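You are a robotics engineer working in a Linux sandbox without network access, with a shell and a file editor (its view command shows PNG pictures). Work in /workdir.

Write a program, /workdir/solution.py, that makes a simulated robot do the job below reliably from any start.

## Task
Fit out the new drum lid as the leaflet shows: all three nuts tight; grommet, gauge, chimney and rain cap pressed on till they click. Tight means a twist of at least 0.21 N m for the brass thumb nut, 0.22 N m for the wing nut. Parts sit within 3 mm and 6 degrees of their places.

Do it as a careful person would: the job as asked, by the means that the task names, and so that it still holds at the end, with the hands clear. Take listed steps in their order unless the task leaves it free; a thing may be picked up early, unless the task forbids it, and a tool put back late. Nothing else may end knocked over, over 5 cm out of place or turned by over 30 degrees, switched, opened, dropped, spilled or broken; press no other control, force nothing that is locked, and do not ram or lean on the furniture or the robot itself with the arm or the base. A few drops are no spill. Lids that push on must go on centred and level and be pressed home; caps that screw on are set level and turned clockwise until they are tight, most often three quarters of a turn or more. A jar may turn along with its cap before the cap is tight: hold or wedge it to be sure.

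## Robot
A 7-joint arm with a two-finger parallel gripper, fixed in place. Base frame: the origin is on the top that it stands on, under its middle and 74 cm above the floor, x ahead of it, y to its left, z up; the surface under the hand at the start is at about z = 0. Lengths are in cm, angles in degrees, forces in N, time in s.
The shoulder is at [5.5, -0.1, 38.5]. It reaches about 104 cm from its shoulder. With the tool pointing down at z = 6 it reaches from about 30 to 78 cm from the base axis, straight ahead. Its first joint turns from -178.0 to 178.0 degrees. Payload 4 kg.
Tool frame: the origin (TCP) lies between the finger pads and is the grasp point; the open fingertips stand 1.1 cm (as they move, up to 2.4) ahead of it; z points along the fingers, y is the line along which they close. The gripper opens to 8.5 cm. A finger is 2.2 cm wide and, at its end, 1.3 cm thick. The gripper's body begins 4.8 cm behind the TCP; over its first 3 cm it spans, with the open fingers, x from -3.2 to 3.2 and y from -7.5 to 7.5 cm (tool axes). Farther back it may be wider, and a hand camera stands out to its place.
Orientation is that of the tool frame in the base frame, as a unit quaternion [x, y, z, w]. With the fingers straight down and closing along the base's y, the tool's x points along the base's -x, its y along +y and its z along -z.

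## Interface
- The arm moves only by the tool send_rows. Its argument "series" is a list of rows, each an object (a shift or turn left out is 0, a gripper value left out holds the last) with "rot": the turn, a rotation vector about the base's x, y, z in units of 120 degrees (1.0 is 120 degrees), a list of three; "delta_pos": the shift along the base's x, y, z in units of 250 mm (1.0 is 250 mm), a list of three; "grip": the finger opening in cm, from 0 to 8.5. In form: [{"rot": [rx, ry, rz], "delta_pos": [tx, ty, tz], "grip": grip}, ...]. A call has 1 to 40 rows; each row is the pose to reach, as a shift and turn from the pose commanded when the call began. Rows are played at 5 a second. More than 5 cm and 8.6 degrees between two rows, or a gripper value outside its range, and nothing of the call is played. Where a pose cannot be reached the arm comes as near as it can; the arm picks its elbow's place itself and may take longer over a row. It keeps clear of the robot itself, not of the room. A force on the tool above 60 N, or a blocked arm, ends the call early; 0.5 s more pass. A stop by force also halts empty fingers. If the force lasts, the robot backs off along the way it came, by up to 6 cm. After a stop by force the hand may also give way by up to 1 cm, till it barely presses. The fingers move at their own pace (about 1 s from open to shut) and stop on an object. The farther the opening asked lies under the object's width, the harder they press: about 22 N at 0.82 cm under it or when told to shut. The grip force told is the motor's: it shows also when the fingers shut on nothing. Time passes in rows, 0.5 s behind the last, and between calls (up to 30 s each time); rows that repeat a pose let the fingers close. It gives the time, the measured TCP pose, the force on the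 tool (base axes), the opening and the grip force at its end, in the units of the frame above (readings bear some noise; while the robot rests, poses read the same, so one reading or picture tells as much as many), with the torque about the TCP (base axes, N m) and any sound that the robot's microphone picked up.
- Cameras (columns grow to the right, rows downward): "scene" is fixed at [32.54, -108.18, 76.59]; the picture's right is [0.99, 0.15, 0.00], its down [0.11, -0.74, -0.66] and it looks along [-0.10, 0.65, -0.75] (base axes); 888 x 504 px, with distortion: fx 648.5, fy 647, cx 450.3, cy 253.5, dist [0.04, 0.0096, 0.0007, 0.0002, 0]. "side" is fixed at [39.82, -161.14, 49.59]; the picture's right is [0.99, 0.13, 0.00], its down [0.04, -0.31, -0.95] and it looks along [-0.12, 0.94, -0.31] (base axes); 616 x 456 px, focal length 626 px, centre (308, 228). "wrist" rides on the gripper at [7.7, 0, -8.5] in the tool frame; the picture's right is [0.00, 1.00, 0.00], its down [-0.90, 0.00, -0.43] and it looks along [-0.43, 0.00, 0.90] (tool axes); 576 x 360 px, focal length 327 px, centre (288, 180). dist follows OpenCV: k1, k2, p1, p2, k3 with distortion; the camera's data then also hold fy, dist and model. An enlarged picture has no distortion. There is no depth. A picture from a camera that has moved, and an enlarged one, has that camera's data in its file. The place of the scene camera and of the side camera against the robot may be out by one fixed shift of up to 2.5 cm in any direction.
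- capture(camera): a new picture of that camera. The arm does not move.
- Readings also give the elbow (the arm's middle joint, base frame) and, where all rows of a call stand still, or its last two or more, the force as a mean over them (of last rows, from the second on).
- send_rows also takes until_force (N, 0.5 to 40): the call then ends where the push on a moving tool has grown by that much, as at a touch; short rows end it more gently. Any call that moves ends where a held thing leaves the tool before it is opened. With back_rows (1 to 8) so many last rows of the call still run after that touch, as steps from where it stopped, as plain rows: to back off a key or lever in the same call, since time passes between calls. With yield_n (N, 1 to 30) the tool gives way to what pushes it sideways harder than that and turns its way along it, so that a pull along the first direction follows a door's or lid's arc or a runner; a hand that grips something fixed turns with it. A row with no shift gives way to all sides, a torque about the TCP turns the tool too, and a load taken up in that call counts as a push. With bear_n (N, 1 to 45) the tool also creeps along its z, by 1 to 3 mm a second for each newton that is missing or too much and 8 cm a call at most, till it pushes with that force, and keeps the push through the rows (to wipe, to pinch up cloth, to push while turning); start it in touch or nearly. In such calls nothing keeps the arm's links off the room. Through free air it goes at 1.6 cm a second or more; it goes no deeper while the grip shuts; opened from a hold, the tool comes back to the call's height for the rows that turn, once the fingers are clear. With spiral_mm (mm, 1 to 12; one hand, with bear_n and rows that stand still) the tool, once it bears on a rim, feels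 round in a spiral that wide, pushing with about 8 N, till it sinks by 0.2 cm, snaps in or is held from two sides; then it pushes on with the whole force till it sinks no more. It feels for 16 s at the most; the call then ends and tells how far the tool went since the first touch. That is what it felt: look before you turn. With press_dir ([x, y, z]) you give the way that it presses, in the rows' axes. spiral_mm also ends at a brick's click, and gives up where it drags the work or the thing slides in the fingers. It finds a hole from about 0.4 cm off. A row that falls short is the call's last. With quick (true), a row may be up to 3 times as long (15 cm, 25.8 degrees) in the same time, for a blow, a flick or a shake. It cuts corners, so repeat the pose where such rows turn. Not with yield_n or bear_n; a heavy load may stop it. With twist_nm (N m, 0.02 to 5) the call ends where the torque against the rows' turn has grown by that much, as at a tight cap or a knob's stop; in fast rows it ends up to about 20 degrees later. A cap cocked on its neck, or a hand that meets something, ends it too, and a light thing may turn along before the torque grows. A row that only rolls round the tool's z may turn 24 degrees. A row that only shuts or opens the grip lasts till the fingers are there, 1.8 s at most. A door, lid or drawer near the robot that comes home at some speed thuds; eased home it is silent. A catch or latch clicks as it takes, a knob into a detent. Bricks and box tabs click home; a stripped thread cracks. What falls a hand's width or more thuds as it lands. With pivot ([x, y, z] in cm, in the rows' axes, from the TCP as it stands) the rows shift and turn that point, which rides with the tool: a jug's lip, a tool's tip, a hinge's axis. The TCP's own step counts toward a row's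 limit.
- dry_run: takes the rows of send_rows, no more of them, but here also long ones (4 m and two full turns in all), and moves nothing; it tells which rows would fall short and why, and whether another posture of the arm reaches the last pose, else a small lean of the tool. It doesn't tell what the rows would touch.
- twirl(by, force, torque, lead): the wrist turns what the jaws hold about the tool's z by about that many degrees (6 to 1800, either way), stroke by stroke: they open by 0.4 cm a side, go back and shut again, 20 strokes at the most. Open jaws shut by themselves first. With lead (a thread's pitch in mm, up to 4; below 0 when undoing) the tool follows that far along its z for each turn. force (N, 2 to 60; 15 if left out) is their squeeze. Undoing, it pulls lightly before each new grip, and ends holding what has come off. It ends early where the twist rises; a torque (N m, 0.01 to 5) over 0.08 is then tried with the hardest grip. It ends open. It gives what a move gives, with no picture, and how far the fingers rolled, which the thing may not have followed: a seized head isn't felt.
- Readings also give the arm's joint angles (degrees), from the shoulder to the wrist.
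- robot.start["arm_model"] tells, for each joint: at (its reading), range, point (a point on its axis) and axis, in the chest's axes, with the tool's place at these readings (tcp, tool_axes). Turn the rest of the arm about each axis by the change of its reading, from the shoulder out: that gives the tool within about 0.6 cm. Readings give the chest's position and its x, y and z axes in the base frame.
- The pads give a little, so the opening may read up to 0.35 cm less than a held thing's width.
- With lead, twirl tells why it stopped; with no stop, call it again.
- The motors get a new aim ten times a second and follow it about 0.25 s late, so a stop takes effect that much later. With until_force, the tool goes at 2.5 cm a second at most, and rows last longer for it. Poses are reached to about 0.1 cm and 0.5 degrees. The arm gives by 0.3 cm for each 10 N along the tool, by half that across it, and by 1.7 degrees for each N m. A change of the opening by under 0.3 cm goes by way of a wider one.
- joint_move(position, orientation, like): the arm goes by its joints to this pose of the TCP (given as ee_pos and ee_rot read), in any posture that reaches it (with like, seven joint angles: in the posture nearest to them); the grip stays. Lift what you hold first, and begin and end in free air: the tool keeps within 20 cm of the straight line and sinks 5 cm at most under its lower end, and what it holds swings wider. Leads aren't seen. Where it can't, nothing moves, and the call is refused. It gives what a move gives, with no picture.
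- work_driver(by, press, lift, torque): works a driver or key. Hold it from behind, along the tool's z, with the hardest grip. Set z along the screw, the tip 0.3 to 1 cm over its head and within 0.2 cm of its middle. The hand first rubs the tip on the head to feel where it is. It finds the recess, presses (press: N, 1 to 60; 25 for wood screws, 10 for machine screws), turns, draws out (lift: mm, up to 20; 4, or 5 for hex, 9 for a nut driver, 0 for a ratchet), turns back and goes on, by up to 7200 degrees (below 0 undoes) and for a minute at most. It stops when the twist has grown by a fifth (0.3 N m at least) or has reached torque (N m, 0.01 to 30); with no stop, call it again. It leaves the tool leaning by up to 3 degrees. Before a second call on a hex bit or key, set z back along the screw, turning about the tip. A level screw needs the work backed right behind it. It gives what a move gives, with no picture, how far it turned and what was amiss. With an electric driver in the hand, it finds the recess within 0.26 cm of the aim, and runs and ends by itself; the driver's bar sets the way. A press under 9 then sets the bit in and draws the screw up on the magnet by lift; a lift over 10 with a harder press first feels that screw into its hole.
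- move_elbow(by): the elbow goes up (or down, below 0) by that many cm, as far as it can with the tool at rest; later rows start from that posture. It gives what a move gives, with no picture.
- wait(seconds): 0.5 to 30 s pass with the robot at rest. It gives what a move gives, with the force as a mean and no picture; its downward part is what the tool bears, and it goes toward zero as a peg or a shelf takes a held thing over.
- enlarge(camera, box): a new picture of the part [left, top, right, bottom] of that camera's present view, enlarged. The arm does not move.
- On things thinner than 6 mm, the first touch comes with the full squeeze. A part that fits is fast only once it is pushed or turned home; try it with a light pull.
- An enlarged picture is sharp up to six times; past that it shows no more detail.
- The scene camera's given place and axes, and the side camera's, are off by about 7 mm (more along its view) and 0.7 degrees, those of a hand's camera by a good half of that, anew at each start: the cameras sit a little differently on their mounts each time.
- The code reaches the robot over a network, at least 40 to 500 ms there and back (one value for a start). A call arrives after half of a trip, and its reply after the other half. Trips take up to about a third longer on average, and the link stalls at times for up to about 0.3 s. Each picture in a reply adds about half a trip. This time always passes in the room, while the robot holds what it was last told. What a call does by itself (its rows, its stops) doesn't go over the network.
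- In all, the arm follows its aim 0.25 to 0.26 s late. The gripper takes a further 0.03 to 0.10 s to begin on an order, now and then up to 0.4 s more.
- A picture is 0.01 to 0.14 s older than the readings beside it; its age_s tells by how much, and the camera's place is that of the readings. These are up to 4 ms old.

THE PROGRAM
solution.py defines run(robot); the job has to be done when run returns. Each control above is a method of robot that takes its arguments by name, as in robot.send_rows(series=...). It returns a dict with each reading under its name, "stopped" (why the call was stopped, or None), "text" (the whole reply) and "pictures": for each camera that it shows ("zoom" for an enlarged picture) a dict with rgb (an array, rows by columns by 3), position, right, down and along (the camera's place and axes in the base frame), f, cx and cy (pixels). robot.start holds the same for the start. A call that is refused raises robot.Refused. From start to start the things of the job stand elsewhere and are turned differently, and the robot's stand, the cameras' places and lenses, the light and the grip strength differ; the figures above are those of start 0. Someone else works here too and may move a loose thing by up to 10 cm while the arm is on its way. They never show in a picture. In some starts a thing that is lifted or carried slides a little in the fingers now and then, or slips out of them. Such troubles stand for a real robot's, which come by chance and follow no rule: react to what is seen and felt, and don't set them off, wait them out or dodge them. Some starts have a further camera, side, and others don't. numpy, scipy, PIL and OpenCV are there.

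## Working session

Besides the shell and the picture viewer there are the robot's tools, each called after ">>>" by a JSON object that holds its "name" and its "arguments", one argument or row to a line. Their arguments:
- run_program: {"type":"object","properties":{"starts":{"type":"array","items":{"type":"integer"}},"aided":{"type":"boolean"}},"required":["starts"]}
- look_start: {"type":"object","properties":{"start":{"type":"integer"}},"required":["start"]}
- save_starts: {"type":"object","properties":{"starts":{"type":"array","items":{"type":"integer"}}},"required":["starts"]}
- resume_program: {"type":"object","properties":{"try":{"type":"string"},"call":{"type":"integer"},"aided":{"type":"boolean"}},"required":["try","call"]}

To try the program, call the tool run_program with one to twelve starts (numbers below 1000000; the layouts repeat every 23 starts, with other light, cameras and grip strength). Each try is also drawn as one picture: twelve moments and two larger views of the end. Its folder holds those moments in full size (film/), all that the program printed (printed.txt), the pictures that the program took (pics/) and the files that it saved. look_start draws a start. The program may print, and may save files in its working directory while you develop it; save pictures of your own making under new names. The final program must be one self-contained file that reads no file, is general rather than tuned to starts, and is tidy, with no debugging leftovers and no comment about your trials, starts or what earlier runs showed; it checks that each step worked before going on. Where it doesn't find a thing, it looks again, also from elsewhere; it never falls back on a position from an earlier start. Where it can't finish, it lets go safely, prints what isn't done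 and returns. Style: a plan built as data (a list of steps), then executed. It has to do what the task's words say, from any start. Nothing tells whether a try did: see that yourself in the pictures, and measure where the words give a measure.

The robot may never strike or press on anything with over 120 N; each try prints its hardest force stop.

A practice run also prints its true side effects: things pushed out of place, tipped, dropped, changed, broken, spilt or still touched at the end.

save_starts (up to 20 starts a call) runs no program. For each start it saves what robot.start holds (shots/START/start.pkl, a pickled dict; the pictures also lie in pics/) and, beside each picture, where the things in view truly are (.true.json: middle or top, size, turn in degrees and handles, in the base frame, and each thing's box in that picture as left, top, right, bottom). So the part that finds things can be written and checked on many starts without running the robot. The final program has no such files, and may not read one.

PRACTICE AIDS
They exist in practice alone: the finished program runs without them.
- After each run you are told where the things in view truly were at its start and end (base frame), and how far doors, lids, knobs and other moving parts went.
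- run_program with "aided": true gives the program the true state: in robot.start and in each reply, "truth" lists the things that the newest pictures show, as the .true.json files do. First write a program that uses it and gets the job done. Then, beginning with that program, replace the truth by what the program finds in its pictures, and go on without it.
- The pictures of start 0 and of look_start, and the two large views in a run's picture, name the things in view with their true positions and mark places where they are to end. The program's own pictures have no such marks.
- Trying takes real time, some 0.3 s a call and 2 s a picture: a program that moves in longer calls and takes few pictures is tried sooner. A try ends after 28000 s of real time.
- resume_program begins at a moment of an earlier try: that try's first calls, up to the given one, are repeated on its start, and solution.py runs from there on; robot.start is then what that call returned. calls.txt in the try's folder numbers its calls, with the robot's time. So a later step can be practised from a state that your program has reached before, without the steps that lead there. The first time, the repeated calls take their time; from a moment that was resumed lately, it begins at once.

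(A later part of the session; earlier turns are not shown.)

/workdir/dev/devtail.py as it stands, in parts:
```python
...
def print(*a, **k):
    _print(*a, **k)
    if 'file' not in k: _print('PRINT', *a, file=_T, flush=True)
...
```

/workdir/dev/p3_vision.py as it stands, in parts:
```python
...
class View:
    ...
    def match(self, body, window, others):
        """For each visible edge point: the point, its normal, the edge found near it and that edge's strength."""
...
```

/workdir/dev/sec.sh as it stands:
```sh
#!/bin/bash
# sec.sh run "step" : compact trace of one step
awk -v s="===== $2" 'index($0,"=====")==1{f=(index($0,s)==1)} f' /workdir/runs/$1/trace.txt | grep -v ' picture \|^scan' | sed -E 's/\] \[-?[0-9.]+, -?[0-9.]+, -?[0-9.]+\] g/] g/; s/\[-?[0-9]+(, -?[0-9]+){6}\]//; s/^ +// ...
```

>>> {"name": "run_program", "arguments": {
  "starts": [96,97,98,99,100,101,103,115,116,117],
  "aided": true
}}

```text
start 96: the program ran to its end; ended at 1223 s after 650 calls; force stops 0; side effects: none; picture: runs/025_start96/film.png
truly, at the start (base frame, cm): new drum lid middle [14.9, -33.7, 5.0], turned -40.0 degrees; steel spacer middle [28.3, -53.7, 2.2], turned -45.0 degrees; steel spacer middle [31.8, -57.3, 2.2], turned -45.0 degrees; wooden handle bar middle [28.6, -63.3, 2.8], turned -45.0 degrees; damper disc middle [36.1, -49.5, 2.9], turned -45.0 degrees; copper washer middle [42.4, -55.9, 2.2], turned -45.0 degrees; brass thumb nut middle [36.4, -61.9, 1.8], turned -45.0 degrees; brass thumb nut middle [41.0, -66.5, 1.8], turned -45.0 degrees; wing nut middle [37.5, -72.1, 2.1], turned -45.0 degrees; chimney pipe middle [41.4, -42.8, 4.5], turned -45.0 degrees; red rain cap middle [47.4, -48.8, 3.0], turned -45.0 degrees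; blue grommet middle [48.1, -60.8, 2.4], turned -45.0 degrees; pit gauge middle [53.7, -55.2, 4.5], turned -45.0 degrees; leaflet middle [46.4, -23.4, 13.3], turned -44.0 degrees
truly, at the end (base frame, cm): new drum lid middle [14.8, -33.6, 5.0], turned -40.0 degrees; steel spacer middle [10.4, -29.8, 5.7], turned -38.0 degrees; steel spacer middle [19.3, -37.3, 5.7], turned -39.0 degrees; wooden handle bar middle [14.9, -33.6, 7.7], turned -40.0 degrees; damper disc middle [9.5, -40.0, 5.2], turned -40.0 degrees; copper washer middle [9.5, -40.0, 5.0], turned -40.0 degrees; brass thumb nut middle [10.4, -29.8, 9.2], turned -56.0 degrees; brass thumb nut middle [19.3, -37.3, 9.2], turned -43.0 degrees; wing nut middle [9.5, -39.9, 6.3], turned -49.0 degrees; chimney pipe middle [15.3, -24.0, 8.0], turned -40.0 degrees; red rain cap middle [15.3, -24.0, 12.4], turned -37.0 degrees; blue grommet middle [24.3, -31.6, 4.7], turned -9.0 degrees; pit gauge middle [24.3, -31.6, 4.7], turned -40.0 degrees; leaflet middle [46.4, -23.4, 13.3], turned -44.0 degrees
truly, parts that move: brown takeout box right front ear turns from 90 (shut) to 0 (open) degrees: -0 at the start, -0 to -0 on the way, -0 at the end; brown takeout box left front ear turns from 90 (shut) to 0 (open) degrees: -0 at the start, -0 to -0 on the way, -0 at the end; brown takeout box left inner wall turns from 90 (shut) to 0 (open) degrees: 0 at the start, 0 to 0 on the way, 0 at the end; brown takeout box front wall turns from 90 (shut) to 0 (open) degrees: 0 at the start, 0 to 0 on the way, 0 at the end; brown takeout box right inner wall turns from 90 (shut) to 0 (open) degrees: 0 at the start, 0 to 0 on the way, 0 at the end; brown takeout box right outer wall turns from 90 (shut) to 0 (open) degrees: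 0 at the start, 0 to 0 on the way, 0 at the end; brown takeout box left outer wall turns from 90 (shut) to 0 (open) degrees: 0 at the start, 0 to 0 on the way, 0 at the end; brown takeout box left wall top turns from 90 (shut) to 0 (open) degrees: 0 at the start, 0 to 0 on the way, 0 at the end
first spacer: in place
second spacer: in place
handle bar: in place
first thumb nut: tight at 0.31 N m
second thumb nut: tight at 0.34 N m
damper disc: in place
washer: in place
wing nut: tight at 0.32 N m
grommet: latched
gauge: latched
chimney: latched
rain cap: latched
end t 1222.7 calls 650 cpu 131

start 97: the program ran to its end; ended at 1534 s after 694 calls; force stops 0; side effects: none; picture: runs/025_start97/film.png
truly, at the start (base frame, cm): new drum lid middle [14.9, -32.6, 5.0], turned -49.0 degrees; steel spacer middle [28.3, -53.7, 2.2], turned -45.0 degrees; steel spacer middle [31.8, -57.3, 2.2], turned -45.0 degrees; wooden handle bar middle [28.6, -63.3, 2.8], turned -45.0 degrees; damper disc middle [36.1, -49.5, 2.9], turned -45.0 degrees; copper washer middle [42.4, -55.9, 2.2], turned -45.0 degrees; brass thumb nut middle [36.4, -61.9, 1.8], turned -45.0 degrees; brass thumb nut middle [41.0, -66.5, 1.8], turned -45.0 degrees; wing nut middle [37.5, -72.1, 2.1], turned -45.0 degrees; chimney pipe middle [41.4, -42.8, 4.5], turned -45.0 degrees; red rain cap middle [47.4, -48.8, 3.0], turned -45.0 degrees; blue grommet middle [48.1, -60.8, 2.4], turned -45.0 degrees; pit gauge middle [53.7, -55.2, 4.5], turned -45.0 degrees; hardware board middle [39.2, -56.9, 2.8], turned -45.0 degrees
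truly, at the end (base frame, cm): new drum lid middle [14.8, -32.6, 5.0], turned -49.0 degrees; steel spacer middle [11.0, -28.1, 5.7], turned -58.0 degrees; steel spacer middle [18.7, -37.0, 5.7], turned -49.0 degrees; wooden handle bar middle [14.9, -32.7, 7.7], turned -49.0 degrees; damper disc middle [8.5, -38.1, 5.2], turned -49.0 degrees; copper washer middle [8.5, -38.0, 5.0], turned -49.0 degrees; brass thumb nut middle [11.0, -28.2, 9.2], turned -65.0 degrees; brass thumb nut middle [18.6, -37.0, 9.2], turned -61.0 degrees; wing nut middle [8.6, -38.0, 6.3], turned -45.0 degrees; chimney pipe middle [16.8, -23.2, 8.0], turned -49.0 degrees; red rain cap middle [16.8, -23.2, 12.4], turned -45.0 degrees; blue grommet middle [24.5, -32.2, 4.7], turned -72.0 degrees; pit gauge middle [24.5, -32.2, 4.6], turned -49.0 degrees; leaflet middle [44.1, -19.8, 13.3], turned -48.0 degrees
first spacer: in place
second spacer: in place
handle bar: in place
first thumb nut: tight at 0.32 N m
second thumb nut: tight at 0.36 N m
damper disc: in place
washer: in place
wing nut: the part is no longer where it was; trying again
wing nut: tight at 0.37 N m
grommet: latched
gauge: latched
chimney: latched
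rain cap: latched
end t 1533.6 calls 694 cpu 214

start 98: the program ran to its end; ended at 1237 s after 743 calls; force stops 0; side effects: none; picture: runs/025_start98/film.png
truly, at the start (base frame, cm): new drum lid middle [14.5, -33.4, 5.0], turned -46.0 degrees; steel spacer middle [28.3, -53.7, 2.2], turned -45.0 degrees; steel spacer middle [31.8, -57.3, 2.2], turned -45.0 degrees; wooden handle bar middle [28.6, -63.3, 2.8], turned -45.0 degrees; damper disc middle [36.1, -49.5, 2.9], turned -45.0 degrees; copper washer middle [42.4, -55.9, 2.2], turned -45.0 degrees; brass thumb nut middle [36.4, -61.9, 1.8], turned -45.0 degrees; brass thumb nut middle [41.0, -66.5, 1.8], turned -45.0 degrees; wing nut middle [37.5, -72.1, 2.1], turned -45.0 degrees; chimney pipe middle [41.4, -42.8, 4.5], turned -45.0 degrees; red rain cap middle [47.4, -48.8, 3.0], turned -45.0 degrees; blue grommet middle [48.1, -60.8, 2.4], turned -45.0 degrees; pit gauge middle [53.7, -55.2, 4.5], turned -45.0 degrees; leaflet middle [44.0, -21.0, 13.3], turned -46.0 degrees; hardware board middle [39.2, -56.9, 2.8], turned -45.0 degrees
truly, at the end (base frame, cm): new drum lid middle [14.5, -33.3, 5.0], turned -47.0 degrees; steel spacer middle [10.5, -29.0, 5.7], turned -56.0 degrees; steel spacer middle [18.5, -37.5, 5.7], turned -47.0 degrees; wooden handle bar middle [14.5, -33.4, 7.7], turned -47.0 degrees; damper disc middle [8.4, -39.1, 5.2], turned -47.0 degrees; copper washer middle [8.5, -39.1, 5.0], turned -47.0 degrees; brass thumb nut middle [10.5, -29.1, 9.2], turned -66.0 degrees; brass thumb nut middle [18.5, -37.6, 9.2], turned -33.0 degrees; wing nut middle [8.5, -39.0, 6.3], turned -43.0 degrees; chimney pipe middle [16.1, -23.9, 8.0], turned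 -47.0 degrees; red rain cap middle [16.1, -23.9, 12.4], turned -44.0 degrees; blue grommet middle [24.2, -32.5, 4.7], turned -17.0 degrees; pit gauge middle [24.2, -32.5, 4.6], turned -47.0 degrees; leaflet middle [44.0, -21.0, 13.3], turned -46.0 degrees
first spacer: in place
second spacer: in place
handle bar: in place
first thumb nut: tight at 0.33 N m
second thumb nut: tight at 0.30 N m
damper disc: in place
washer: in place
wing nut: tight at 0.32 N m
grommet: latched
gauge: latched
chimney: latched
rain cap: latched
end t 1236.6 calls 743 cpu 152

start 99: the program ran to its end; ended at 1330 s after 741 calls; force stops 0; side effects: none; picture: runs/025_start99/film.png
truly, at the start (base frame, cm): new drum lid middle [15.5, -33.7, 5.0], turned -51.0 degrees; steel spacer middle [28.3, -53.7, 2.2], turned -45.0 degrees; steel spacer middle [31.8, -57.3, 2.2], turned -45.0 degrees; wooden handle bar middle [28.6, -63.3, 2.8], turned -45.0 degrees; damper disc middle [36.1, -49.5, 2.9], turned -45.0 degrees; copper washer middle [42.4, -55.9, 2.2], turned -45.0 degrees; brass thumb nut middle [36.4, -61.9, 1.8], turned -45.0 degrees; brass thumb nut middle [41.0, -66.5, 1.8], turned -45.0 degrees; wing nut middle [37.5, -72.1, 2.1], turned -45.0 degrees; chimney pipe middle [41.4, -42.8, 4.5], turned -45.0 degrees; red rain cap middle [47.4, -48.8, 3.0], turned -45.0 degrees; blue grommet middle [48.1, -60.8, 2.4], turned -45.0 degrees; pit gauge middle [53.7, -55.2, 4.5], turned -45.0 degrees
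truly, at the end (base frame, cm): new drum lid middle [15.3, -33.5, 5.0], turned -51.0 degrees; steel spacer middle [11.5, -29.0, 5.7], turned -51.0 degrees; steel spacer middle [19.0, -38.0, 5.7], turned -50.0 degrees; wooden handle bar middle [15.3, -33.6, 7.7], turned -50.0 degrees; damper disc middle [8.8, -38.8, 5.2], turned -51.0 degrees; copper washer middle [8.9, -38.9, 5.0], turned -51.0 degrees; brass thumb nut middle [11.6, -29.0, 9.2], turned -91.0 degrees; brass thumb nut middle [19.0, -38.0, 9.2], turned -61.0 degrees; wing nut middle [8.9, -38.8, 6.3], turned -42.0 degrees; chimney pipe middle [17.5, -24.2, 8.0], turned -50.0 degrees; red rain cap middle [17.5, -24.2, 12.4], turned -49.0 degrees; blue grommet middle [25.0, -33.3, 4.7], turned -76.0 degrees; pit gauge middle [25.0, -33.3, 4.6], turned -50.0 degrees; leaflet middle [44.7, -20.1, 13.3], turned -45.0 degrees
truly, parts that move: brown takeout box front wall turns from 90 (shut) to 0 (open) degrees: 0 at the start, 0 to 0 on the way, 0 at the end; brown takeout box left front ear turns from 90 (shut) to 0 (open) degrees: -0 at the start, -0 to -0 on the way, -0 at the end; brown takeout box left inner wall turns from 90 (shut) to 0 (open) degrees: 0 at the start, 0 to 0 on the way, 0 at the end; brown takeout box left wall top turns from 90 (shut) to 0 (open) degrees: 0 at the start, 0 to 0 on the way, 0 at the end
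first spacer: in place
second spacer: in place
handle bar: in place
first thumb nut: tight at 0.35 N m
second thumb nut: tight at 0.36 N m
damper disc: in place
washer: in place
wing nut: tight at 0.31 N m
grommet: latched
gauge: latched
chimney: latched
rain cap: the part is no longer where it was; trying again
rain cap: latched
end t 1330.1 calls 741 cpu 165

start 100: the program ran to its end; ended at 1211 s after 664 calls; force stops 0; side effects: none; picture: runs/025_start100/film.png
truly, at the start (base frame, cm): new drum lid middle [15.1, -33.2, 5.0], turned -44.0 degrees; steel spacer middle [28.3, -53.7, 2.2], turned -45.0 degrees; steel spacer middle [31.8, -57.3, 2.2], turned -45.0 degrees; wooden handle bar middle [28.6, -63.3, 2.8], turned -45.0 degrees; damper disc middle [36.1, -49.5, 2.9], turned -45.0 degrees; copper washer middle [42.4, -55.9, 2.2], turned -45.0 degrees; brass thumb nut middle [36.4, -61.9, 1.8], turned -45.0 degrees; brass thumb nut middle [41.0, -66.5, 1.8], turned -45.0 degrees; wing nut middle [37.5, -72.1, 2.1], turned -45.0 degrees; chimney pipe middle [41.4, -42.8, 4.5], turned -45.0 degrees; red rain cap middle [47.4, -48.8, 3.0], turned -45.0 degrees; blue grommet middle [48.1, -60.8, 2.4], turned -45.0 degrees; pit gauge middle [53.7, -55.2, 4.5], turned -45.0 degrees; hardware board middle [39.2, -56.9, 2.8], turned -45.0 degrees; leaflet middle [47.6, -23.0, 13.3], turned -43.0 degrees
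truly, at the end (base frame, cm): new drum lid middle [15.1, -33.1, 5.0], turned -44.0 degrees; steel spacer middle [10.9, -29.0, 5.7], turned -44.0 degrees; steel spacer middle [19.3, -37.1, 5.7], turned -44.0 degrees; wooden handle bar middle [15.2, -33.1, 7.7], turned -44.0 degrees; damper disc middle [9.2, -39.1, 5.2], turned -44.0 degrees; copper washer middle [9.2, -39.0, 5.0], turned -51.0 degrees; brass thumb nut middle [10.9, -29.0, 9.2], turned -61.0 degrees; brass thumb nut middle [19.2, -37.1, 9.2], turned -57.0 degrees; wing nut middle [9.3, -39.0, 6.3], turned -42.0 degrees; chimney pipe middle [16.2, -23.6, 8.0], turned -43.0 degrees; red rain cap middle [16.2, -23.6, 12.4], turned -41.0 degrees; blue grommet middle [24.7, -31.8, 4.7], turned -89.0 degrees; pit gauge middle [24.7, -31.8, 4.6], turned -44.0 degrees; leaflet middle [47.6, -23.0, 13.3], turned -43.0 degrees
first spacer: in place
second spacer: in place
handle bar: in place
first thumb nut: tight at 0.39 N m
second thumb nut: tight at 0.42 N m
damper disc: in place
washer: in place
wing nut: tight at 0.34 N m
grommet: latched
gauge: latched
chimney: latched
rain cap: latched
end t 1211.1 calls 664 cpu 142

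start 101: the program ran to its end; ended at 1335 s after 679 calls; force stops 0; side effects: none; picture: runs/025_start101/film.png
truly, at the start (base frame, cm): new drum lid middle [13.4, -31.6, 5.0], turned -44.0 degrees; steel spacer middle [28.3, -53.7, 2.2], turned -45.0 degrees; steel spacer middle [31.8, -57.3, 2.2], turned -45.0 degrees; wooden handle bar middle [28.6, -63.3, 2.8], turned -45.0 degrees; damper disc middle [36.1, -49.5, 2.9], turned -45.0 degrees; copper washer middle [42.4, -55.9, 2.2], turned -45.0 degrees; brass thumb nut middle [36.4, -61.9, 1.8], turned -45.0 degrees; brass thumb nut middle [41.0, -66.5, 1.8], turned -45.0 degrees; wing nut middle [37.5, -72.1, 2.1], turned -45.0 degrees; chimney pipe middle [41.4, -42.8, 4.5], turned -45.0 degrees; red rain cap middle [47.4, -48.8, 3.0], turned -45.0 degrees; blue grommet middle [48.1, -60.8, 2.4], turned -45.0 degrees; pit gauge middle [53.7, -55.2, 4.5], turned -45.0 degrees; leaflet middle [43.9, -20.3, 13.3], turned -49.0 degrees
truly, at the end (base frame, cm): new drum lid middle [13.5, -31.6, 5.0], turned -44.0 degrees; steel spacer middle [9.4, -27.5, 5.7], turned -45.0 degrees; steel spacer middle [17.7, -35.7, 5.7], turned -44.0 degrees; wooden handle bar middle [13.6, -31.7, 7.7], turned -44.0 degrees; damper disc middle [7.7, -37.6, 5.2], turned -45.0 degrees; copper washer middle [7.7, -37.6, 5.0], turned -45.0 degrees; brass thumb nut middle [9.4, -27.6, 9.2], turned -62.0 degrees; brass thumb nut middle [17.7, -35.6, 9.2], turned -81.0 degrees; wing nut middle [7.8, -37.6, 6.3], turned -40.0 degrees; chimney pipe middle [14.7, -22.1, 8.0], turned -45.0 degrees; red rain cap middle [14.7, -22.1, 12.4], turned -47.0 degrees; blue grommet middle [23.1, -30.3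, 4.7], turned -29.0 degrees; pit gauge middle [23.1, -30.3, 4.6], turned -41.0 degrees; leaflet middle [43.9, -20.3, 13.3], turned -49.0 degrees
first spacer: in place
second spacer: in place
handle bar: in place
first thumb nut: tight at 0.36 N m
second thumb nut: the part is no longer where it was; trying again
second thumb nut: tight at 0.30 N m
damper disc: in place
washer: in place
wing nut: tight at 0.34 N m
grommet: latched
gauge: latched
chimney: latched
rain cap: latched
end t 1335.0 calls 679 cpu 171

start 103: the program ran to its end; ended at 1125 s after 667 calls; force stops 0; side effects: none; picture: runs/025_start103/film.png
truly, at the start (base frame, cm): new drum lid middle [14.7, -32.4, 5.0], turned -47.0 degrees; steel spacer middle [28.3, -53.7, 2.2], turned -45.0 degrees; steel spacer middle [31.8, -57.3, 2.2], turned -45.0 degrees; wooden handle bar middle [28.6, -63.3, 2.8], turned -45.0 degrees; damper disc middle [36.1, -49.5, 2.9], turned -45.0 degrees; copper washer middle [42.4, -55.9, 2.2], turned -45.0 degrees; brass thumb nut middle [36.4, -61.9, 1.8], turned -45.0 degrees; brass thumb nut middle [41.0, -66.5, 1.8], turned -45.0 degrees; wing nut middle [37.5, -72.1, 2.1], turned -45.0 degrees; chimney pipe middle [41.4, -42.8, 4.5], turned -45.0 degrees; red rain cap middle [47.4, -48.8, 3.0], turned -45.0 degrees; blue grommet middle [48.1, -60.8, 2.4], turned -45.0 degrees; pit gauge middle [53.7, -55.2, 4.5], turned -45.0 degrees; leaflet middle [45.5, -22.1, 13.3], turned -48.0 degrees; hardware board middle [39.2, -56.9, 2.8], turned -45.0 degrees
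truly, at the end (base frame, cm): new drum lid middle [14.6, -32.3, 5.0], turned -47.0 degrees; steel spacer middle [10.7, -28.0, 5.7], turned -53.0 degrees; steel spacer middle [18.6, -36.5, 5.7], turned -47.0 degrees; wooden handle bar middle [14.6, -32.3, 7.7], turned -47.0 degrees; damper disc middle [8.5, -38.0, 5.2], turned -47.0 degrees; copper washer middle [8.5, -38.0, 5.0], turned -47.0 degrees; brass thumb nut middle [10.7, -28.1, 9.2], turned -66.0 degrees; brass thumb nut middle [18.6, -36.6, 9.2], turned -58.0 degrees; wing nut middle [8.6, -38.0, 6.3], turned -40.0 degrees; chimney pipe middle [16.3, -22.9, 8.0], turned -47.0 degrees; red rain cap middle [16.3, -22.9, 12.4], turned -47.0 degrees; blue grommet middle [24.3, -31.5, 4.7], turned -77.0 degrees; pit gauge middle [24.3, -31.5, 4.6], turned -48.0 degrees; leaflet middle [45.5, -22.1, 13.3], turned -48.0 degrees
first spacer: in place
second spacer: in place
handle bar: in place
first thumb nut: tight at 0.32 N m
second thumb nut: tight at 0.31 N m
damper disc: in place
washer: in place
wing nut: tight at 0.31 N m
grommet: latched
gauge: latched
chimney: latched
rain cap: latched
end t 1125.0 calls 667 cpu 140

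start 115: the program ran to its end; ended at 1370 s after 697 calls; force stops 0; side effects: none; picture: runs/025_start115/film.png
truly, at the start (base frame, cm): new drum lid middle [13.8, -31.8, 5.0], turned -46.0 degrees; steel spacer middle [28.3, -53.7, 2.2], turned -45.0 degrees; steel spacer middle [31.8, -57.3, 2.2], turned -45.0 degrees; wooden handle bar middle [28.6, -63.3, 2.8], turned -45.0 degrees; damper disc middle [36.1, -49.5, 2.9], turned -45.0 degrees; copper washer middle [42.4, -55.9, 2.2], turned -45.0 degrees; brass thumb nut middle [36.4, -61.9, 1.8], turned -45.0 degrees; brass thumb nut middle [41.0, -66.5, 1.8], turned -45.0 degrees; wing nut middle [37.5, -72.1, 2.1], turned -45.0 degrees; chimney pipe middle [41.4, -42.8, 4.5], turned -45.0 degrees; red rain cap middle [47.4, -48.8, 3.0], turned -45.0 degrees; blue grommet middle [48.1, -60.8, 2.4], turned -45.0 degrees; pit gauge middle [53.7, -55.2, 4.5], turned -45.0 degrees; hardware board middle [39.2, -56.9, 2.8], turned -45.0 degrees; leaflet middle [44.4, -21.4, 13.3], turned -41.0 degrees
truly, at the end (base frame, cm): new drum lid middle [13.6, -31.7, 5.0], turned -46.0 degrees; steel spacer middle [9.7, -27.5, 5.7], turned -53.0 degrees; steel spacer middle [17.6, -35.9, 5.7], turned -46.0 degrees; wooden handle bar middle [13.7, -31.7, 7.7], turned -45.0 degrees; damper disc middle [7.7, -37.5, 5.2], turned -46.0 degrees; copper washer middle [7.7, -37.5, 5.0], turned -45.0 degrees; brass thumb nut middle [9.6, -27.5, 9.2], turned -41.0 degrees; brass thumb nut middle [17.7, -35.9, 9.2], turned -50.0 degrees; wing nut middle [7.7, -37.4, 6.3], turned -42.0 degrees; chimney pipe middle [15.1, -22.2, 8.0], turned -45.0 degrees; red rain cap middle [15.1, -22.2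, 12.4], turned -46.0 degrees; blue grommet middle [23.3, -30.7, 4.7], turned -90.0 degrees; pit gauge middle [23.3, -30.7, 4.6], turned -46.0 degrees; leaflet middle [44.4, -21.4, 13.3], turned -41.0 degrees
first spacer: in place
second spacer: in place
handle bar: in place
first thumb nut: tight at 0.36 N m
second thumb nut: the part is no longer where it was; trying again
second thumb nut: tight at 0.37 N m
damper disc: in place
washer: in place
wing nut: tight at 0.35 N m
grommet: latched
gauge: latched
chimney: latched
rain cap: latched
end t 1369.5 calls 697 cpu 171

start 116: the program ran to its end; ended at 1497 s after 738 calls; force stops 0; side effects: none; picture: runs/025_start116/film.png
truly, at the start (base frame, cm): new drum lid middle [13.9, -33.3, 5.0], turned -46.0 degrees; steel spacer middle [28.3, -53.7, 2.2], turned -45.0 degrees; steel spacer middle [31.8, -57.3, 2.2], turned -45.0 degrees; wooden handle bar middle [28.6, -63.3, 2.8], turned -45.0 degrees; damper disc middle [36.1, -49.5, 2.9], turned -45.0 degrees; copper washer middle [42.4, -55.9, 2.2], turned -45.0 degrees; brass thumb nut middle [36.4, -61.9, 1.8], turned -45.0 degrees; brass thumb nut middle [41.0, -66.5, 1.8], turned -45.0 degrees; wing nut middle [37.5, -72.1, 2.1], turned -45.0 degrees; chimney pipe middle [41.4, -42.8, 4.5], turned -45.0 degrees; red rain cap middle [47.4, -48.8, 3.0], turned -45.0 degrees; blue grommet middle [48.1, -60.8, 2.4], turned -45.0 degrees; pit gauge middle [53.7, -55.2, 4.5], turned -45.0 degrees; leaflet middle [45.7, -24.7, 13.3], turned -46.0 degrees; hardware board middle [39.2, -56.9, 2.8], turned -45.0 degrees
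truly, at the end (base frame, cm): new drum lid middle [13.8, -33.2, 5.0], turned -47.0 degrees; steel spacer middle [9.8, -28.9, 5.7], turned -56.0 degrees; steel spacer middle [17.7, -37.5, 5.7], turned -46.0 degrees; wooden handle bar middle [13.8, -33.3, 7.7], turned -46.0 degrees; damper disc middle [7.7, -39.0, 5.2], turned -47.0 degrees; copper washer middle [7.7, -38.9, 5.0], turned -47.0 degrees; brass thumb nut middle [9.8, -29.0, 9.2], turned -66.0 degrees; brass thumb nut middle [17.8, -37.4, 9.2], turned -57.0 degrees; wing nut middle [7.8, -38.9, 6.3], turned -46.0 degrees; chimney pipe middle [15.3, -23.8, 8.0], turned -46.0 degrees; red rain cap middle [15.3, -23.8, 12.4], turned -44.0 degrees; blue grommet middle [23.4, -32.3, 4.7], turned -16.0 degrees; pit gauge middle [23.4, -32.3, 4.6], turned -47.0 degrees; leaflet middle [45.7, -24.7, 13.3], turned -46.0 degrees
first spacer: in place
second spacer: in place
handle bar: the part slipped out of the fingers; trying again
handle bar: the part slipped out of the fingers; trying again
handle bar: in place
first thumb nut: tight at 0.37 N m
second thumb nut: tight at 0.32 N m
damper disc: in place
washer: in place
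wing nut: tight at 0.43 N m
grommet: latched
gauge: latched
chimney: latched
rain cap: latched
end t 1496.5 calls 738 cpu 205

start 117: the program ran to its end; ended at 1372 s after 824 calls; force stops 0; side effects: none; picture: runs/025_start117/film.png
truly, at the start (base frame, cm): new drum lid middle [14.6, -34.7, 5.0], turned -45.0 degrees; steel spacer middle [28.3, -53.7, 2.2], turned -45.0 degrees; steel spacer middle [31.8, -57.3, 2.2], turned -45.0 degrees; wooden handle bar middle [28.6, -63.3, 2.8], turned -45.0 degrees; damper disc middle [36.1, -49.5, 2.9], turned -45.0 degrees; copper washer middle [42.4, -55.9, 2.2], turned -45.0 degrees; brass thumb nut middle [36.4, -61.9, 1.8], turned -45.0 degrees; brass thumb nut middle [41.0, -66.5, 1.8], turned -45.0 degrees; wing nut middle [37.5, -72.1, 2.1], turned -45.0 degrees; chimney pipe middle [41.4, -42.8, 4.5], turned -45.0 degrees; red rain cap middle [47.4, -48.8, 3.0], turned -45.0 degrees; blue grommet middle [48.1, -60.8, 2.4], turned -45.0 degrees; pit gauge middle [53.7, -55.2, 4.5], turned -45.0 degrees; leaflet middle [37.5, -16.4, 13.3], turned -44.0 degrees; hardware board middle [39.2, -56.9, 2.8], turned -45.0 degrees
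truly, at the end (base frame, cm): new drum lid middle [14.6, -34.6, 5.0], turned -46.0 degrees; steel spacer middle [10.6, -30.4, 5.7], turned -52.0 degrees; steel spacer middle [18.7, -38.8, 5.7], turned -33.0 degrees; wooden handle bar middle [14.6, -34.6, 7.7], turned -46.0 degrees; damper disc middle [8.6, -40.5, 5.2], turned -46.0 degrees; copper washer middle [8.6, -40.5, 5.0], turned -46.0 degrees; brass thumb nut middle [10.6, -30.5, 9.2], turned -59.0 degrees; brass thumb nut middle [18.7, -38.8, 9.2], turned -64.0 degrees; wing nut middle [8.7, -40.5, 6.3], turned -52.0 degrees; chimney pipe middle [16.0, -25.2, 8.0], turned -45.0 degrees; red rain cap middle [16.0, -25.2, 12.4], turned -50.0 degrees; blue grommet middle [24.3, -33.6, 4.7], turned -75.0 degrees; pit gauge middle [24.3, -33.6, 4.6], turned -46.0 degrees; leaflet middle [37.5, -16.4, 13.3], turned -44.0 degrees
first spacer: in place
second spacer: in place
handle bar: in place
first thumb nut: the part slipped out of the fingers; trying again
first thumb nut: tight at 0.33 N m
second thumb nut: the part slipped out of the fingers; trying again
second thumb nut: tight at 0.35 N m
damper disc: in place
washer: in place
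wing nut: tight at 0.33 N m
grommet: latched
gauge: latched
chimney: latched
rain cap: latched
end t 1371.5 calls 824 cpu 184
```

```bash
cd /workdir/dev; for s in 96 97 98 99 100 101 103 115 116 117; do f=../runs/025_start$s/trace.txt; echo "== $s snaps $(grep -c snap $f) pops $(grep -c ' pop' $f) thud $(grep -c thud $f) crack $(grep -c crack $f) blocked $(grep -c blocked $f) | $(grep '^sink' $f | awk '{printf "%s/%s ", $3,$5}')"; done; python3 - <<'E'
import re,glob,numpy as np
for f in sorted(glob.glob('/workdir/runs/025_start*/trace.txt')):
    best=[];step=''
    for l in open(f):
        if l.startswith('====='): step=l[6:].split(' t ')[0]
        m=re.match(r'\s+(\d+) send.* F \[([^]]*)\]',l)
        if m: best.append((np.linalg.norm(eval(m[2])),m[1],step))
    print(f.split('/')[3],[(round(a),b,c) for a,b,c in sorted(best)[::-1][:3]])
E
./sec.sh 025_start96 gauge 200 | cut -c1-200 | tail -22
```

```text
== 96 snaps 4 pops 0 thud 0 crack 0 blocked 0 | -0.02/5.40 -0.04/5.40 -0.17/3.00 0.89/1.40 0.92/1.40 0.29/2.40 0.12/2.10 0.63/1.70 0.03/0.80 1.84/4.20 -0.01/1.43 
== 97 snaps 4 pops 0 thud 0 crack 0 blocked 0 | -0.00/5.40 -0.02/5.40 -0.19/3.00 0.91/1.40 0.92/1.40 0.25/2.40 1.90/2.10 0.19/2.10 0.59/1.70 0.32/0.80 -0.01/0.80 1.78/4.20 -0.02/1.43 
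== 98 snaps 4 pops 0 thud 0 crack 0 blocked 0 | -0.05/5.40 0.01/5.40 -0.12/3.00 1.44/1.40 1.49/1.40 0.90/1.40 1.50/1.40 1.47/1.40 0.91/1.40 0.15/2.40 0.16/2.10 1.66/1.70 0.68/1.70 -0.00/0.80 1.86/4.20 -0.08/1.43 
== 99 snaps 4 pops 0 thud 0 crack 0 blocked 0 | -0.01/5.40 -0.03/5.40 -0.13/3.00 0.87/1.40 1.54/1.40 1.47/1.40 1.08/1.40 0.97/1.40 0.13/2.40 0.19/2.10 0.63/1.70 -0.00/0.80 -0.04/0.80 1.82/4.20 0.05/1.43 
== 100 snaps 4 pops 0 thud 0 crack 0 blocked 0 | -0.01/5.40 -0.01/5.40 -0.18/3.00 0.90/1.40 0.87/1.40 0.24/2.40 0.19/2.10 0.64/1.70 -0.09/0.80 1.80/4.20 0.02/1.43 
== 101 snaps 4 pops 0 thud 0 crack 0 blocked 0 | -0.05/5.40 -0.05/5.40 -0.26/3.00 0.83/1.40 0.85/1.40 0.38/2.40 0.17/2.10 0.66/1.70 -0.01/0.80 -0.04/0.80 1.85/4.20 0.10/1.43 
== 103 snaps 4 pops 0 thud 0 crack 0 blocked 0 | 0.02/5.40 0.01/5.40 -0.14/3.00 0.90/1.40 0.92/1.40 0.26/2.40 0.16/2.10 1.56/1.70 1.72/1.70 0.70/1.70 -0.02/0.80 1.81/4.20 0.01/1.43 
== 115 snaps 4 pops 0 thud 0 crack 0 blocked 0 | 0.04/5.40 0.05/5.40 -0.04/3.00 0.83/1.40 0.92/1.40 0.37/2.40 0.31/2.10 0.66/1.70 0.01/0.80 1.76/4.20 0.09/1.43 
== 116 snaps 4 pops 0 thud 0 crack 0 blocked 0 | 0.02/5.40 -0.04/5.40 -0.26/3.00 0.87/1.40 1.41/1.40 0.91/1.40 0.23/2.40 0.13/2.10 0.65/1.70 -0.01/0.80 1.75/4.20 0.01/1.43 
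== 117 snaps 4 pops 0 thud 0 crack 0 blocked 0 | -0.06/5.40 -0.02/5.40 -0.09/3.00 0.83/1.40 0.87/1.40 0.31/2.40 2.21/2.40 2.19/2.40 2.15/2.40 2.17/2.40 -0.15/2.40 0.19/2.10 1.59/1.70 1.60/1.70 1.46/1.70 1.43/1.70 0.29/1.70 -0.07/0.80 1.82/4.20 -0.02/1.43 
025_start100 [(7, '134', 'first thumb nut'), (7, '149', 'first thumb nut'), (7, '314', 'second thumb nut')]
025_start101 [(10, '612', 'gauge'), (7, '131', 'first thumb nut'), (7, '137', 'first thumb nut')]
025_start103 [(7, '191', 'first thumb nut'), (7, '598', 'gauge'), (7, '200', 'first thumb nut')]
025_start115 [(9, '141', 'first thumb nut'), (8, '628', 'gauge'), (7, '161', 'first thumb nut')]
025_start116 [(8, '669', 'gauge'), (8, '383', 'second thumb nut'), (6, '252', 'first thumb nut')]
025_start117 [(11, '212', 'first thumb nut'), (9, '330', 'second thumb nut'), (9, '177', 'first thumb nut')]
025_start96 [(8, '582', 'gauge'), (7, '154', 'first thumb nut'), (7, '161', 'first thumb nut')]
025_start97 [(7, '176', 'first thumb nut'), (6, '162', 'first thumb nut'), (6, '145', 'first thumb nut')]
025_start98 [(10, '671', 'gauge'), (8, '205', 'first thumb nut'), (7, '340', 'second thumb nut')]
025_start99 [(7, '168', 'first thumb nut'), (7, '486', 'wing nut'), (7, '167', 'first thumb nut')]
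570 send 6 until=2.5 [53.65, -55.06, 8.39] F [-0.2, 0.1, -0.5] g 6.02 0.1   
571 send 2 [53.66, -55.07, 8.43] F [0.07, 0.06, 0.1] g 4.66 20.0   
572 send 14 until=8.0 [53.62, -55.07, 14.42] F [0.2, 0.7, -0.5] g 4.66 20.2   
573 send 16 [24.3, -31.37, 15.16] F [-0.15, 0.06, -0.25] g 4.66 19.9   
refine gauge [0.15, 0.05, 0.15] q 0.76 moved [-0.03  0.08 -0.07] [0.06 0.15 0.05] [ 24.35 -31.31   8.11] tilt 0.3 yaw -39.3 | true-est [ 0.04 -0.08  0.04] tilt 1 yaw -40.0
check_hold held [-0.46 -0.06  7.03] [ 24.35 -31.31   8.11] tilt 0.3 yaw -39.3 | true-est [ 0.04 -0.08  0.04] tilt 1 yaw -40.0 [0.1s]
refine new drum lid [0.4, 0.4, 0.03] q 0.60 moved [-0.01  0.02 -0.03] [0.   0.   0.22] [ 14.9  -33.57  -0.03] tilt 0.0 yaw -39.4 | true-est [-0.1  -0.03  0.08] tilt 0 yaw -40.0
576 send 4 [24.32, -31.5, 13.08] F [0.1, 0.9, -0.8] g 4.66 19.4   
577 send 13 until=4.0 [24.34, -31.58, 11.94] F [-0.7, 0.3, 0.0] g 4.66 19.6   
578 send 11 until=4.0 [24.29, -31.63, 10.39] F [-0.5, -1.9, -2.1] g 4.66 19.6   row 7: FORCE by as much as was asked; th
579 send 3 [24.3, -31.63, 10.39] F [-1.07, -0.32, -2.73] g 4.66 19.8   
580 send 15 until=4.0 [24.31, -31.64, 10.39] F [-0.9, 0.0, -0.2] g 4.66 19.5   row 4: FORCE by as much as was asked; th
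sink left 1.84 of 4.20 [0.0s]
581 send 22 until=8.0 [24.31, -31.64, 10.24] F [-0.5, -0.6, -1.5] g 4.66 19.6   row 6: FORCE by as much as was asked; th
582 send 22 until=14.0 [24.27, -31.64, 8.63] F [-3.0, 1.4, 7.8] g 4.66 19.6  snap 
583 send 2 [24.26, -31.65, 8.6] F [-0.13, 0.05, -0.12] g 6.18 0.0   
584 send 3 [24.14, -31.51, 10.32] F [-0.6, -0.1, -0.2] g 6.18 0.0   
585 send 2 [24.17, -31.55, 13.83] F [-0.5, 0.3, 0.1] g 6.18 0.1   
586 send 9 [21.01, -34.45, 16.24] F [-0.17, 0.11, 0.04] g 8.53 0.1   
588 send 7 [28.62, -30.16, 16.23] F [0.03, 0.42, 0.42] g 8.53 0.0   
recognise gauge q 0.71 [ 24.37 -31.56   1.67] tilt 0.0 yaw -38.9 | true-est [-0.07 -0.04 -0.02] tilt 0 yaw -40.0 [1.8s]
PRINT gauge: latched
```

```bash
cd /workdir/dev; ./sec.sh 025_start116 "handle" 220 | cut -c1-220; grep -h "^recognise" ../runs/025_start*/trace.txt | awk '{k=$2; q=$4; if(q>0.2){ if(!(k in m)||q<m[k]) m[k]=q; s[k]+=q; n[k]++; if(q<0.5) l[k]++}} END{for(k in m) print k, "min",m[k],"mean",s[k]/n[k],"n",n[k],"below.5",l[k]+0}'
```

```text
===== handle bar call 73
74 send 14 [23.64, -66.41, 20.1] F [0.03, -0.17, 0.13] g 8.53 0.0   
76 send 7 [34.3, -62.53, 20.22] F [0.56, 0.05, 0.23] g 8.53 0.0   
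recognise handle q 0.73 [ 28.61 -63.31   1.95] tilt 0.0 yaw 134.9 | true-est [-0.01  0.01  0.05] tilt 0 yaw -45.0 [0.2s]
best square lean 0 slants 0/0 w 2.60 hand [0.   0.   2.56] cost 0.00 pick [67.16  0.   59.41 24.77] place [34.1   0.   13.45 29.54] target [ 13.85 -33.32   6.89] tilt 0 yaw 134 [0.0s]
78 send 10 [28.64, -63.35, 7.68] F [-0.18, 0.1, -0.12] g 3.98 0.1   
refine handle [0.1, 0.1, 0.1] q 0.83 moved [-0.05 -0.   -0.08] [0. 0. 0.] [ 28.56 -63.31   1.87] tilt 0.0 yaw 134.9 | true-est [0.04 0.01 0.13] tilt 0 yaw -45.0
refine handle [0.2, 0.2, 0.2] q 0.65 moved [-0.02 -0.   -0.01] [ 0.    0.   -0.04] [ 28.59 -63.31   1.93] tilt 0.0 yaw 134.9 | true-est [0.01 0.01 0.07] tilt 0 yaw -45.0
80 send 2 [28.64, -63.35, 7.7] F [-0.7, -0.8, -0.4] g 3.98 0.1   
81 send 7 until=5.0 [28.64, -63.25, 4.96] F [0.8, 0.1, 0.4] g 3.98 0.1   
82 send 6 until=2.5 [28.53, -63.37, 4.49] F [-0.1, 0.0, 0.3] g 3.98 0.1   
83 send 2 [28.55, -63.37, 4.53] F [0.11, 0.02, 0.21] g 2.59 42.8   
84 send 5 until=8.0 [28.64, -63.42, 6.38] F [-0.3, -0.4, -0.1] g 2.59 42.5   
85 send 15 [22.03, -50.09, 10.62] F [-0.7, 0.0, 0.5] g 0.0 33.9   row 7: the held thing left the tool; the
PRINT handle bar: the part slipped out of the fingers; trying again
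86 send 2 [22.07, -50.07, 10.52] F [-0.21, -0.06, -0.09] g 1.42 0.1   
87 send 4 [22.08, -50.03, 12.58] F [-0.1, 0.0, 0.2] g 1.42 0.1   
88 send 10 [26.17, -47.7, 24.25] F [0.36, -0.03, 0.36] g 8.52 0.1   
90 send 7 [17.17, -50.62, 24.28] F [-0.27, -0.19, -0.15] g 8.52 0.0   
pin_down handle 0.49 [ 25.9 -58.3   2.6] t10; 0.31 [ 22.9 -54.8   2.7] t97; 0.27 [ 26.2 -57.9   1.8] t0; | true-est [0.04 0.03 0.04] tilt 9 yaw -45.0 [3.2s]
92 send 8 [20.97, -61.47, 20.05] F [0.21, -0.39, -0.2] g 8.52 0.0   
94 send 7 [31.5, -57.53, 19.99] F [0.34, 0.08, 0.29] g 8.52 0.0   
recognise handle q 0.72 [ 25.94 -58.41   1.84] tilt 10.0 yaw 135.3 | true-est [ 0.05  0.01 -0.03] tilt 9 yaw -45.0 [0.2s]
best square lean 4 slants 6/4 w 2.60 hand [-0.12  0.    2.55] cost 0.44 pick [58.36  3.94 36.87 30.23] place [36.09  5.5  19.8  22.52] target [ 13.85 -33.32   6.89] tilt 0 yaw 134 [0.0s]
96 send 9 [25.68, -58.15, 8.28] F [-0.17, -0.16, -0.01] g 4.02 0.0   
refine handle [0.1, 0.1, 0.1] q 0.75 moved [-0.08  0.   -0.08] [0. 0. 0.] [ 25.86 -58.41   1.76] tilt 10.0 yaw 135.3 | true-est [0.13 0.   0.05] tilt 9 yaw -45.0
refine handle [0.2, 0.2, 0.2] q 0.64 moved [-0.02  0.    0.01] [-0.    0.    0.02] [ 25.93 -58.41   1.85] tilt 10.0 yaw 135.3 | true-est [ 0.07  0.   -0.03] tilt 9 yaw -45.0
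98 send 2 [25.68, -58.16, 8.29] F [0.2, 0.3, -0.4] g 4.02 0.0   
99 send 8 until=5.0 [25.83, -58.25, 4.87] F [-0.5, -0.3, 0.2] g 4.02 0.0   
100 send 6 until=2.5 [25.72, -58.16, 4.22] F [-0.2, -0.3, -0.4] g 4.02 0.1   
101 send 2 [25.72, -58.17, 4.25] F [-0.26, -0.11, 0.14] g 2.61 42.7   
102 send 6 until=8.0 [25.71, -58.25, 6.72] F [-0.4, -0.3, -0.5] g 2.61 42.4   
103 send 13 [19.54, -45.16, 13.01] F [1.0, 0.0, -0.4] g 0.0 34.3   row 7: the held thing left the tool; the
PRINT handle bar: the part slipped out of the fingers; trying again
104 send 2 [19.57, -45.18, 12.95] F [0.01, -0.11, -0.16] g 1.38 0.0   
105 send 4 [19.62, -45.16, 14.88] F [-0.9, 0.0, -0.3] g 1.38 0.1   
106 send 10 [23.73, -42.81, 28.72] F [0.36, 0.39, 0.67] g 8.48 0.1   
108 send 7 [14.64, -45.54, 28.77] F [-0.36, -0.15, 0.06] g 8.48 0.1   
pin_down handle 0.50 [ 24.5 -54.7   1.9] t6; 0.38 [ 24.8 -54.4   1.4] t96; 0.15 [ 17.5 -49.8   3. ] t90; | true-est [ 0.03  0.13 -0.08] tilt 0 yaw -40.0 [3.6s]
110 send 9 [19.64, -57.9, 19.49] F [0.14, -0.59, -0.04] g 8.48 0.1   
112 send 7 [30.38, -54.1, 19.21] F [0.58, 0.16, -0.15] g 8.48 0.1   
recognise handle q 0.85 [ 24.48 -54.59   0.87] tilt 0.0 yaw 140.2 | true-est [ 0.02 -0.01  0.13] tilt 0 yaw -40.0 [0.2s]
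best square lean 0 slants 0/0 w 2.60 hand [0.   0.   2.56] cost 0.00 pick [57.63  0.   40.52 31.01] place [34.1   0.   13.45 29.54] target [ 13.85 -33.32   6.89] tilt 0 yaw 134 [0.0s]
114 send 11 [24.41, -54.64, 6.84] F [-0.12, -0.25, -0.29] g 3.98 0.1   
refine handle [0.1, 0.1, 0.1] q 0.79 moved [-0.06 -0.01 -0.14] [0. 0. 0.] [ 24.42 -54.6    0.86] tilt 0.0 yaw 140.2 | true-est [0.08 0.   0.14] tilt 0 yaw -40.0
refine handle [0.2, 0.2, 0.2] q 0.72 moved [-0.01 -0.01 -0.11] [ 0.    0.   -0.05] [ 24.47 -54.6    0.89] tilt 0.0 yaw 140.2 | true-est [0.03 0.   0.11] tilt 0 yaw -40.0
116 send 2 [24.41, -54.64, 6.84] F [-0.7, 0.5, 0.2] g 3.98 0.2   
117 send 7 until=5.0 [24.46, -54.6, 3.89] F [0.0, 0.1, 0.2] g 3.98 0.0   
118 send 6 until=2.5 [24.48, -54.59, 3.55] F [0.1, 0.2, -0.2] g 3.98 0.0   
119 send 2 [24.48, -54.59, 3.55] F [0.11, 0.16, 0.08] g 2.59 42.9   
120 send 13 until=8.0 [24.37, -54.51, 9.11] F [-0.1, -0.3, 0.7] g 2.59 42.7   
121 send 12 [13.84, -33.3, 14.94] F [-0.15, 0.48, -0.39] g 2.59 42.7   
refine handle [0.15, 0.05, 0.15] q 0.81 moved [-0.06  0.   -0.14] [ 0.3   0.23 -0.11] [ 13.77 -33.3   12.14] tilt 0.4 yaw 133.7 | true-est [ 0.13 -0.    0.26] tilt 0 yaw -46.0
check_hold held [-0.05  0.04  2.8 ] [ 13.77 -33.3   12.14] tilt 0.4 yaw 133.7 | true-est [ 0.13 -0.    0.26] tilt 0 yaw -46.0 [0.0s]
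refine new drum lid [0.4, 0.4, 0.03] q 0.71 moved [-0.    0.03 -0.  ] [ 0.    0.   -0.06] [ 13.85 -33.29  -0.01] tilt 0.0 yaw -46.4 | true-est [ 0.05 -0.01  0.06] tilt 0 yaw -46.0
124 send 3 [13.92, -33.2, 13.02] F [0.1, -0.2, -0.1] g 2.59 43.2   
125 send 2 [13.88, -33.3, 13.12] F [0.4, 0.0, -0.4] g 2.59 42.3   
126 send 13 until=4.0 [13.92, -33.21, 11.96] F [-0.1, -0.3, -0.1] g 2.59 42.9   
127 send 7 until=4.0 [13.92, -33.29, 10.16] F [-0.2, 0.7, -0.6] g 2.59 42.7   
128 send 9 until=4.0 [13.89, -33.35, 9.44] F [-0.3, 0.2, 2.1] g 2.59 42.3   row 9: FORCE by as much as was asked; th
129 send 3 [13.88, -33.36, 9.44] F [0.02, 0.46, 0.23] g 2.59 42.8   
sink left -0.26 of 3.00 [0.0s]
130 send 2 [13.88, -33.36, 9.44] F [0.01, -0.02, 0.28] g 3.97 0.1   
131 send 3 [13.8, -33.3, 11.45] F [-0.7, -0.8, 0.1] g 3.97 0.2   
132 send 1 [13.87, -33.3, 12.53] F [-0.2, -0.2, 0.6] g 3.97 0.0   
133 send 11 [19.62, -33.26, 24.9] F [-0.14, 0.16, 0.28] g 8.54 0.1   
135 send 8 [8.77, -36.06, 24.88] F [-0.3, 0.14, -0.1] g 8.54 0.0   
recognise handle q 0.89 [ 13.88 -33.39   6.81] tilt 0.0 yaw 133.7 | true-est [ 0.02 -0.01  0.09] tilt 0 yaw -46.0 [0.2s]
PRINT handle bar: in place
gauge min 0.66 mean 0.712667 n 30 below.5 0
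spacer min 0.56 mean 0.76425 n 40 below.5 0
cap min 0.63 mean 0.775484 n 31 below.5 0
chimney min 0.59 mean 0.6785 n 20 below.5 0
washer min 0.71 mean 0.8255 n 20 below.5 0
thumb min 0.54 mean 0.626769 n 65 below.5 0
wing min 0.60 mean 0.707273 n 33 below.5 0
disc min 0.56 mean 0.665238 n 21 below.5 0
grommet min 0.71 mean 0.861739 n 23 below.5 0
handle min 0.65 mean 0.773636 n 22 below.5 0
```

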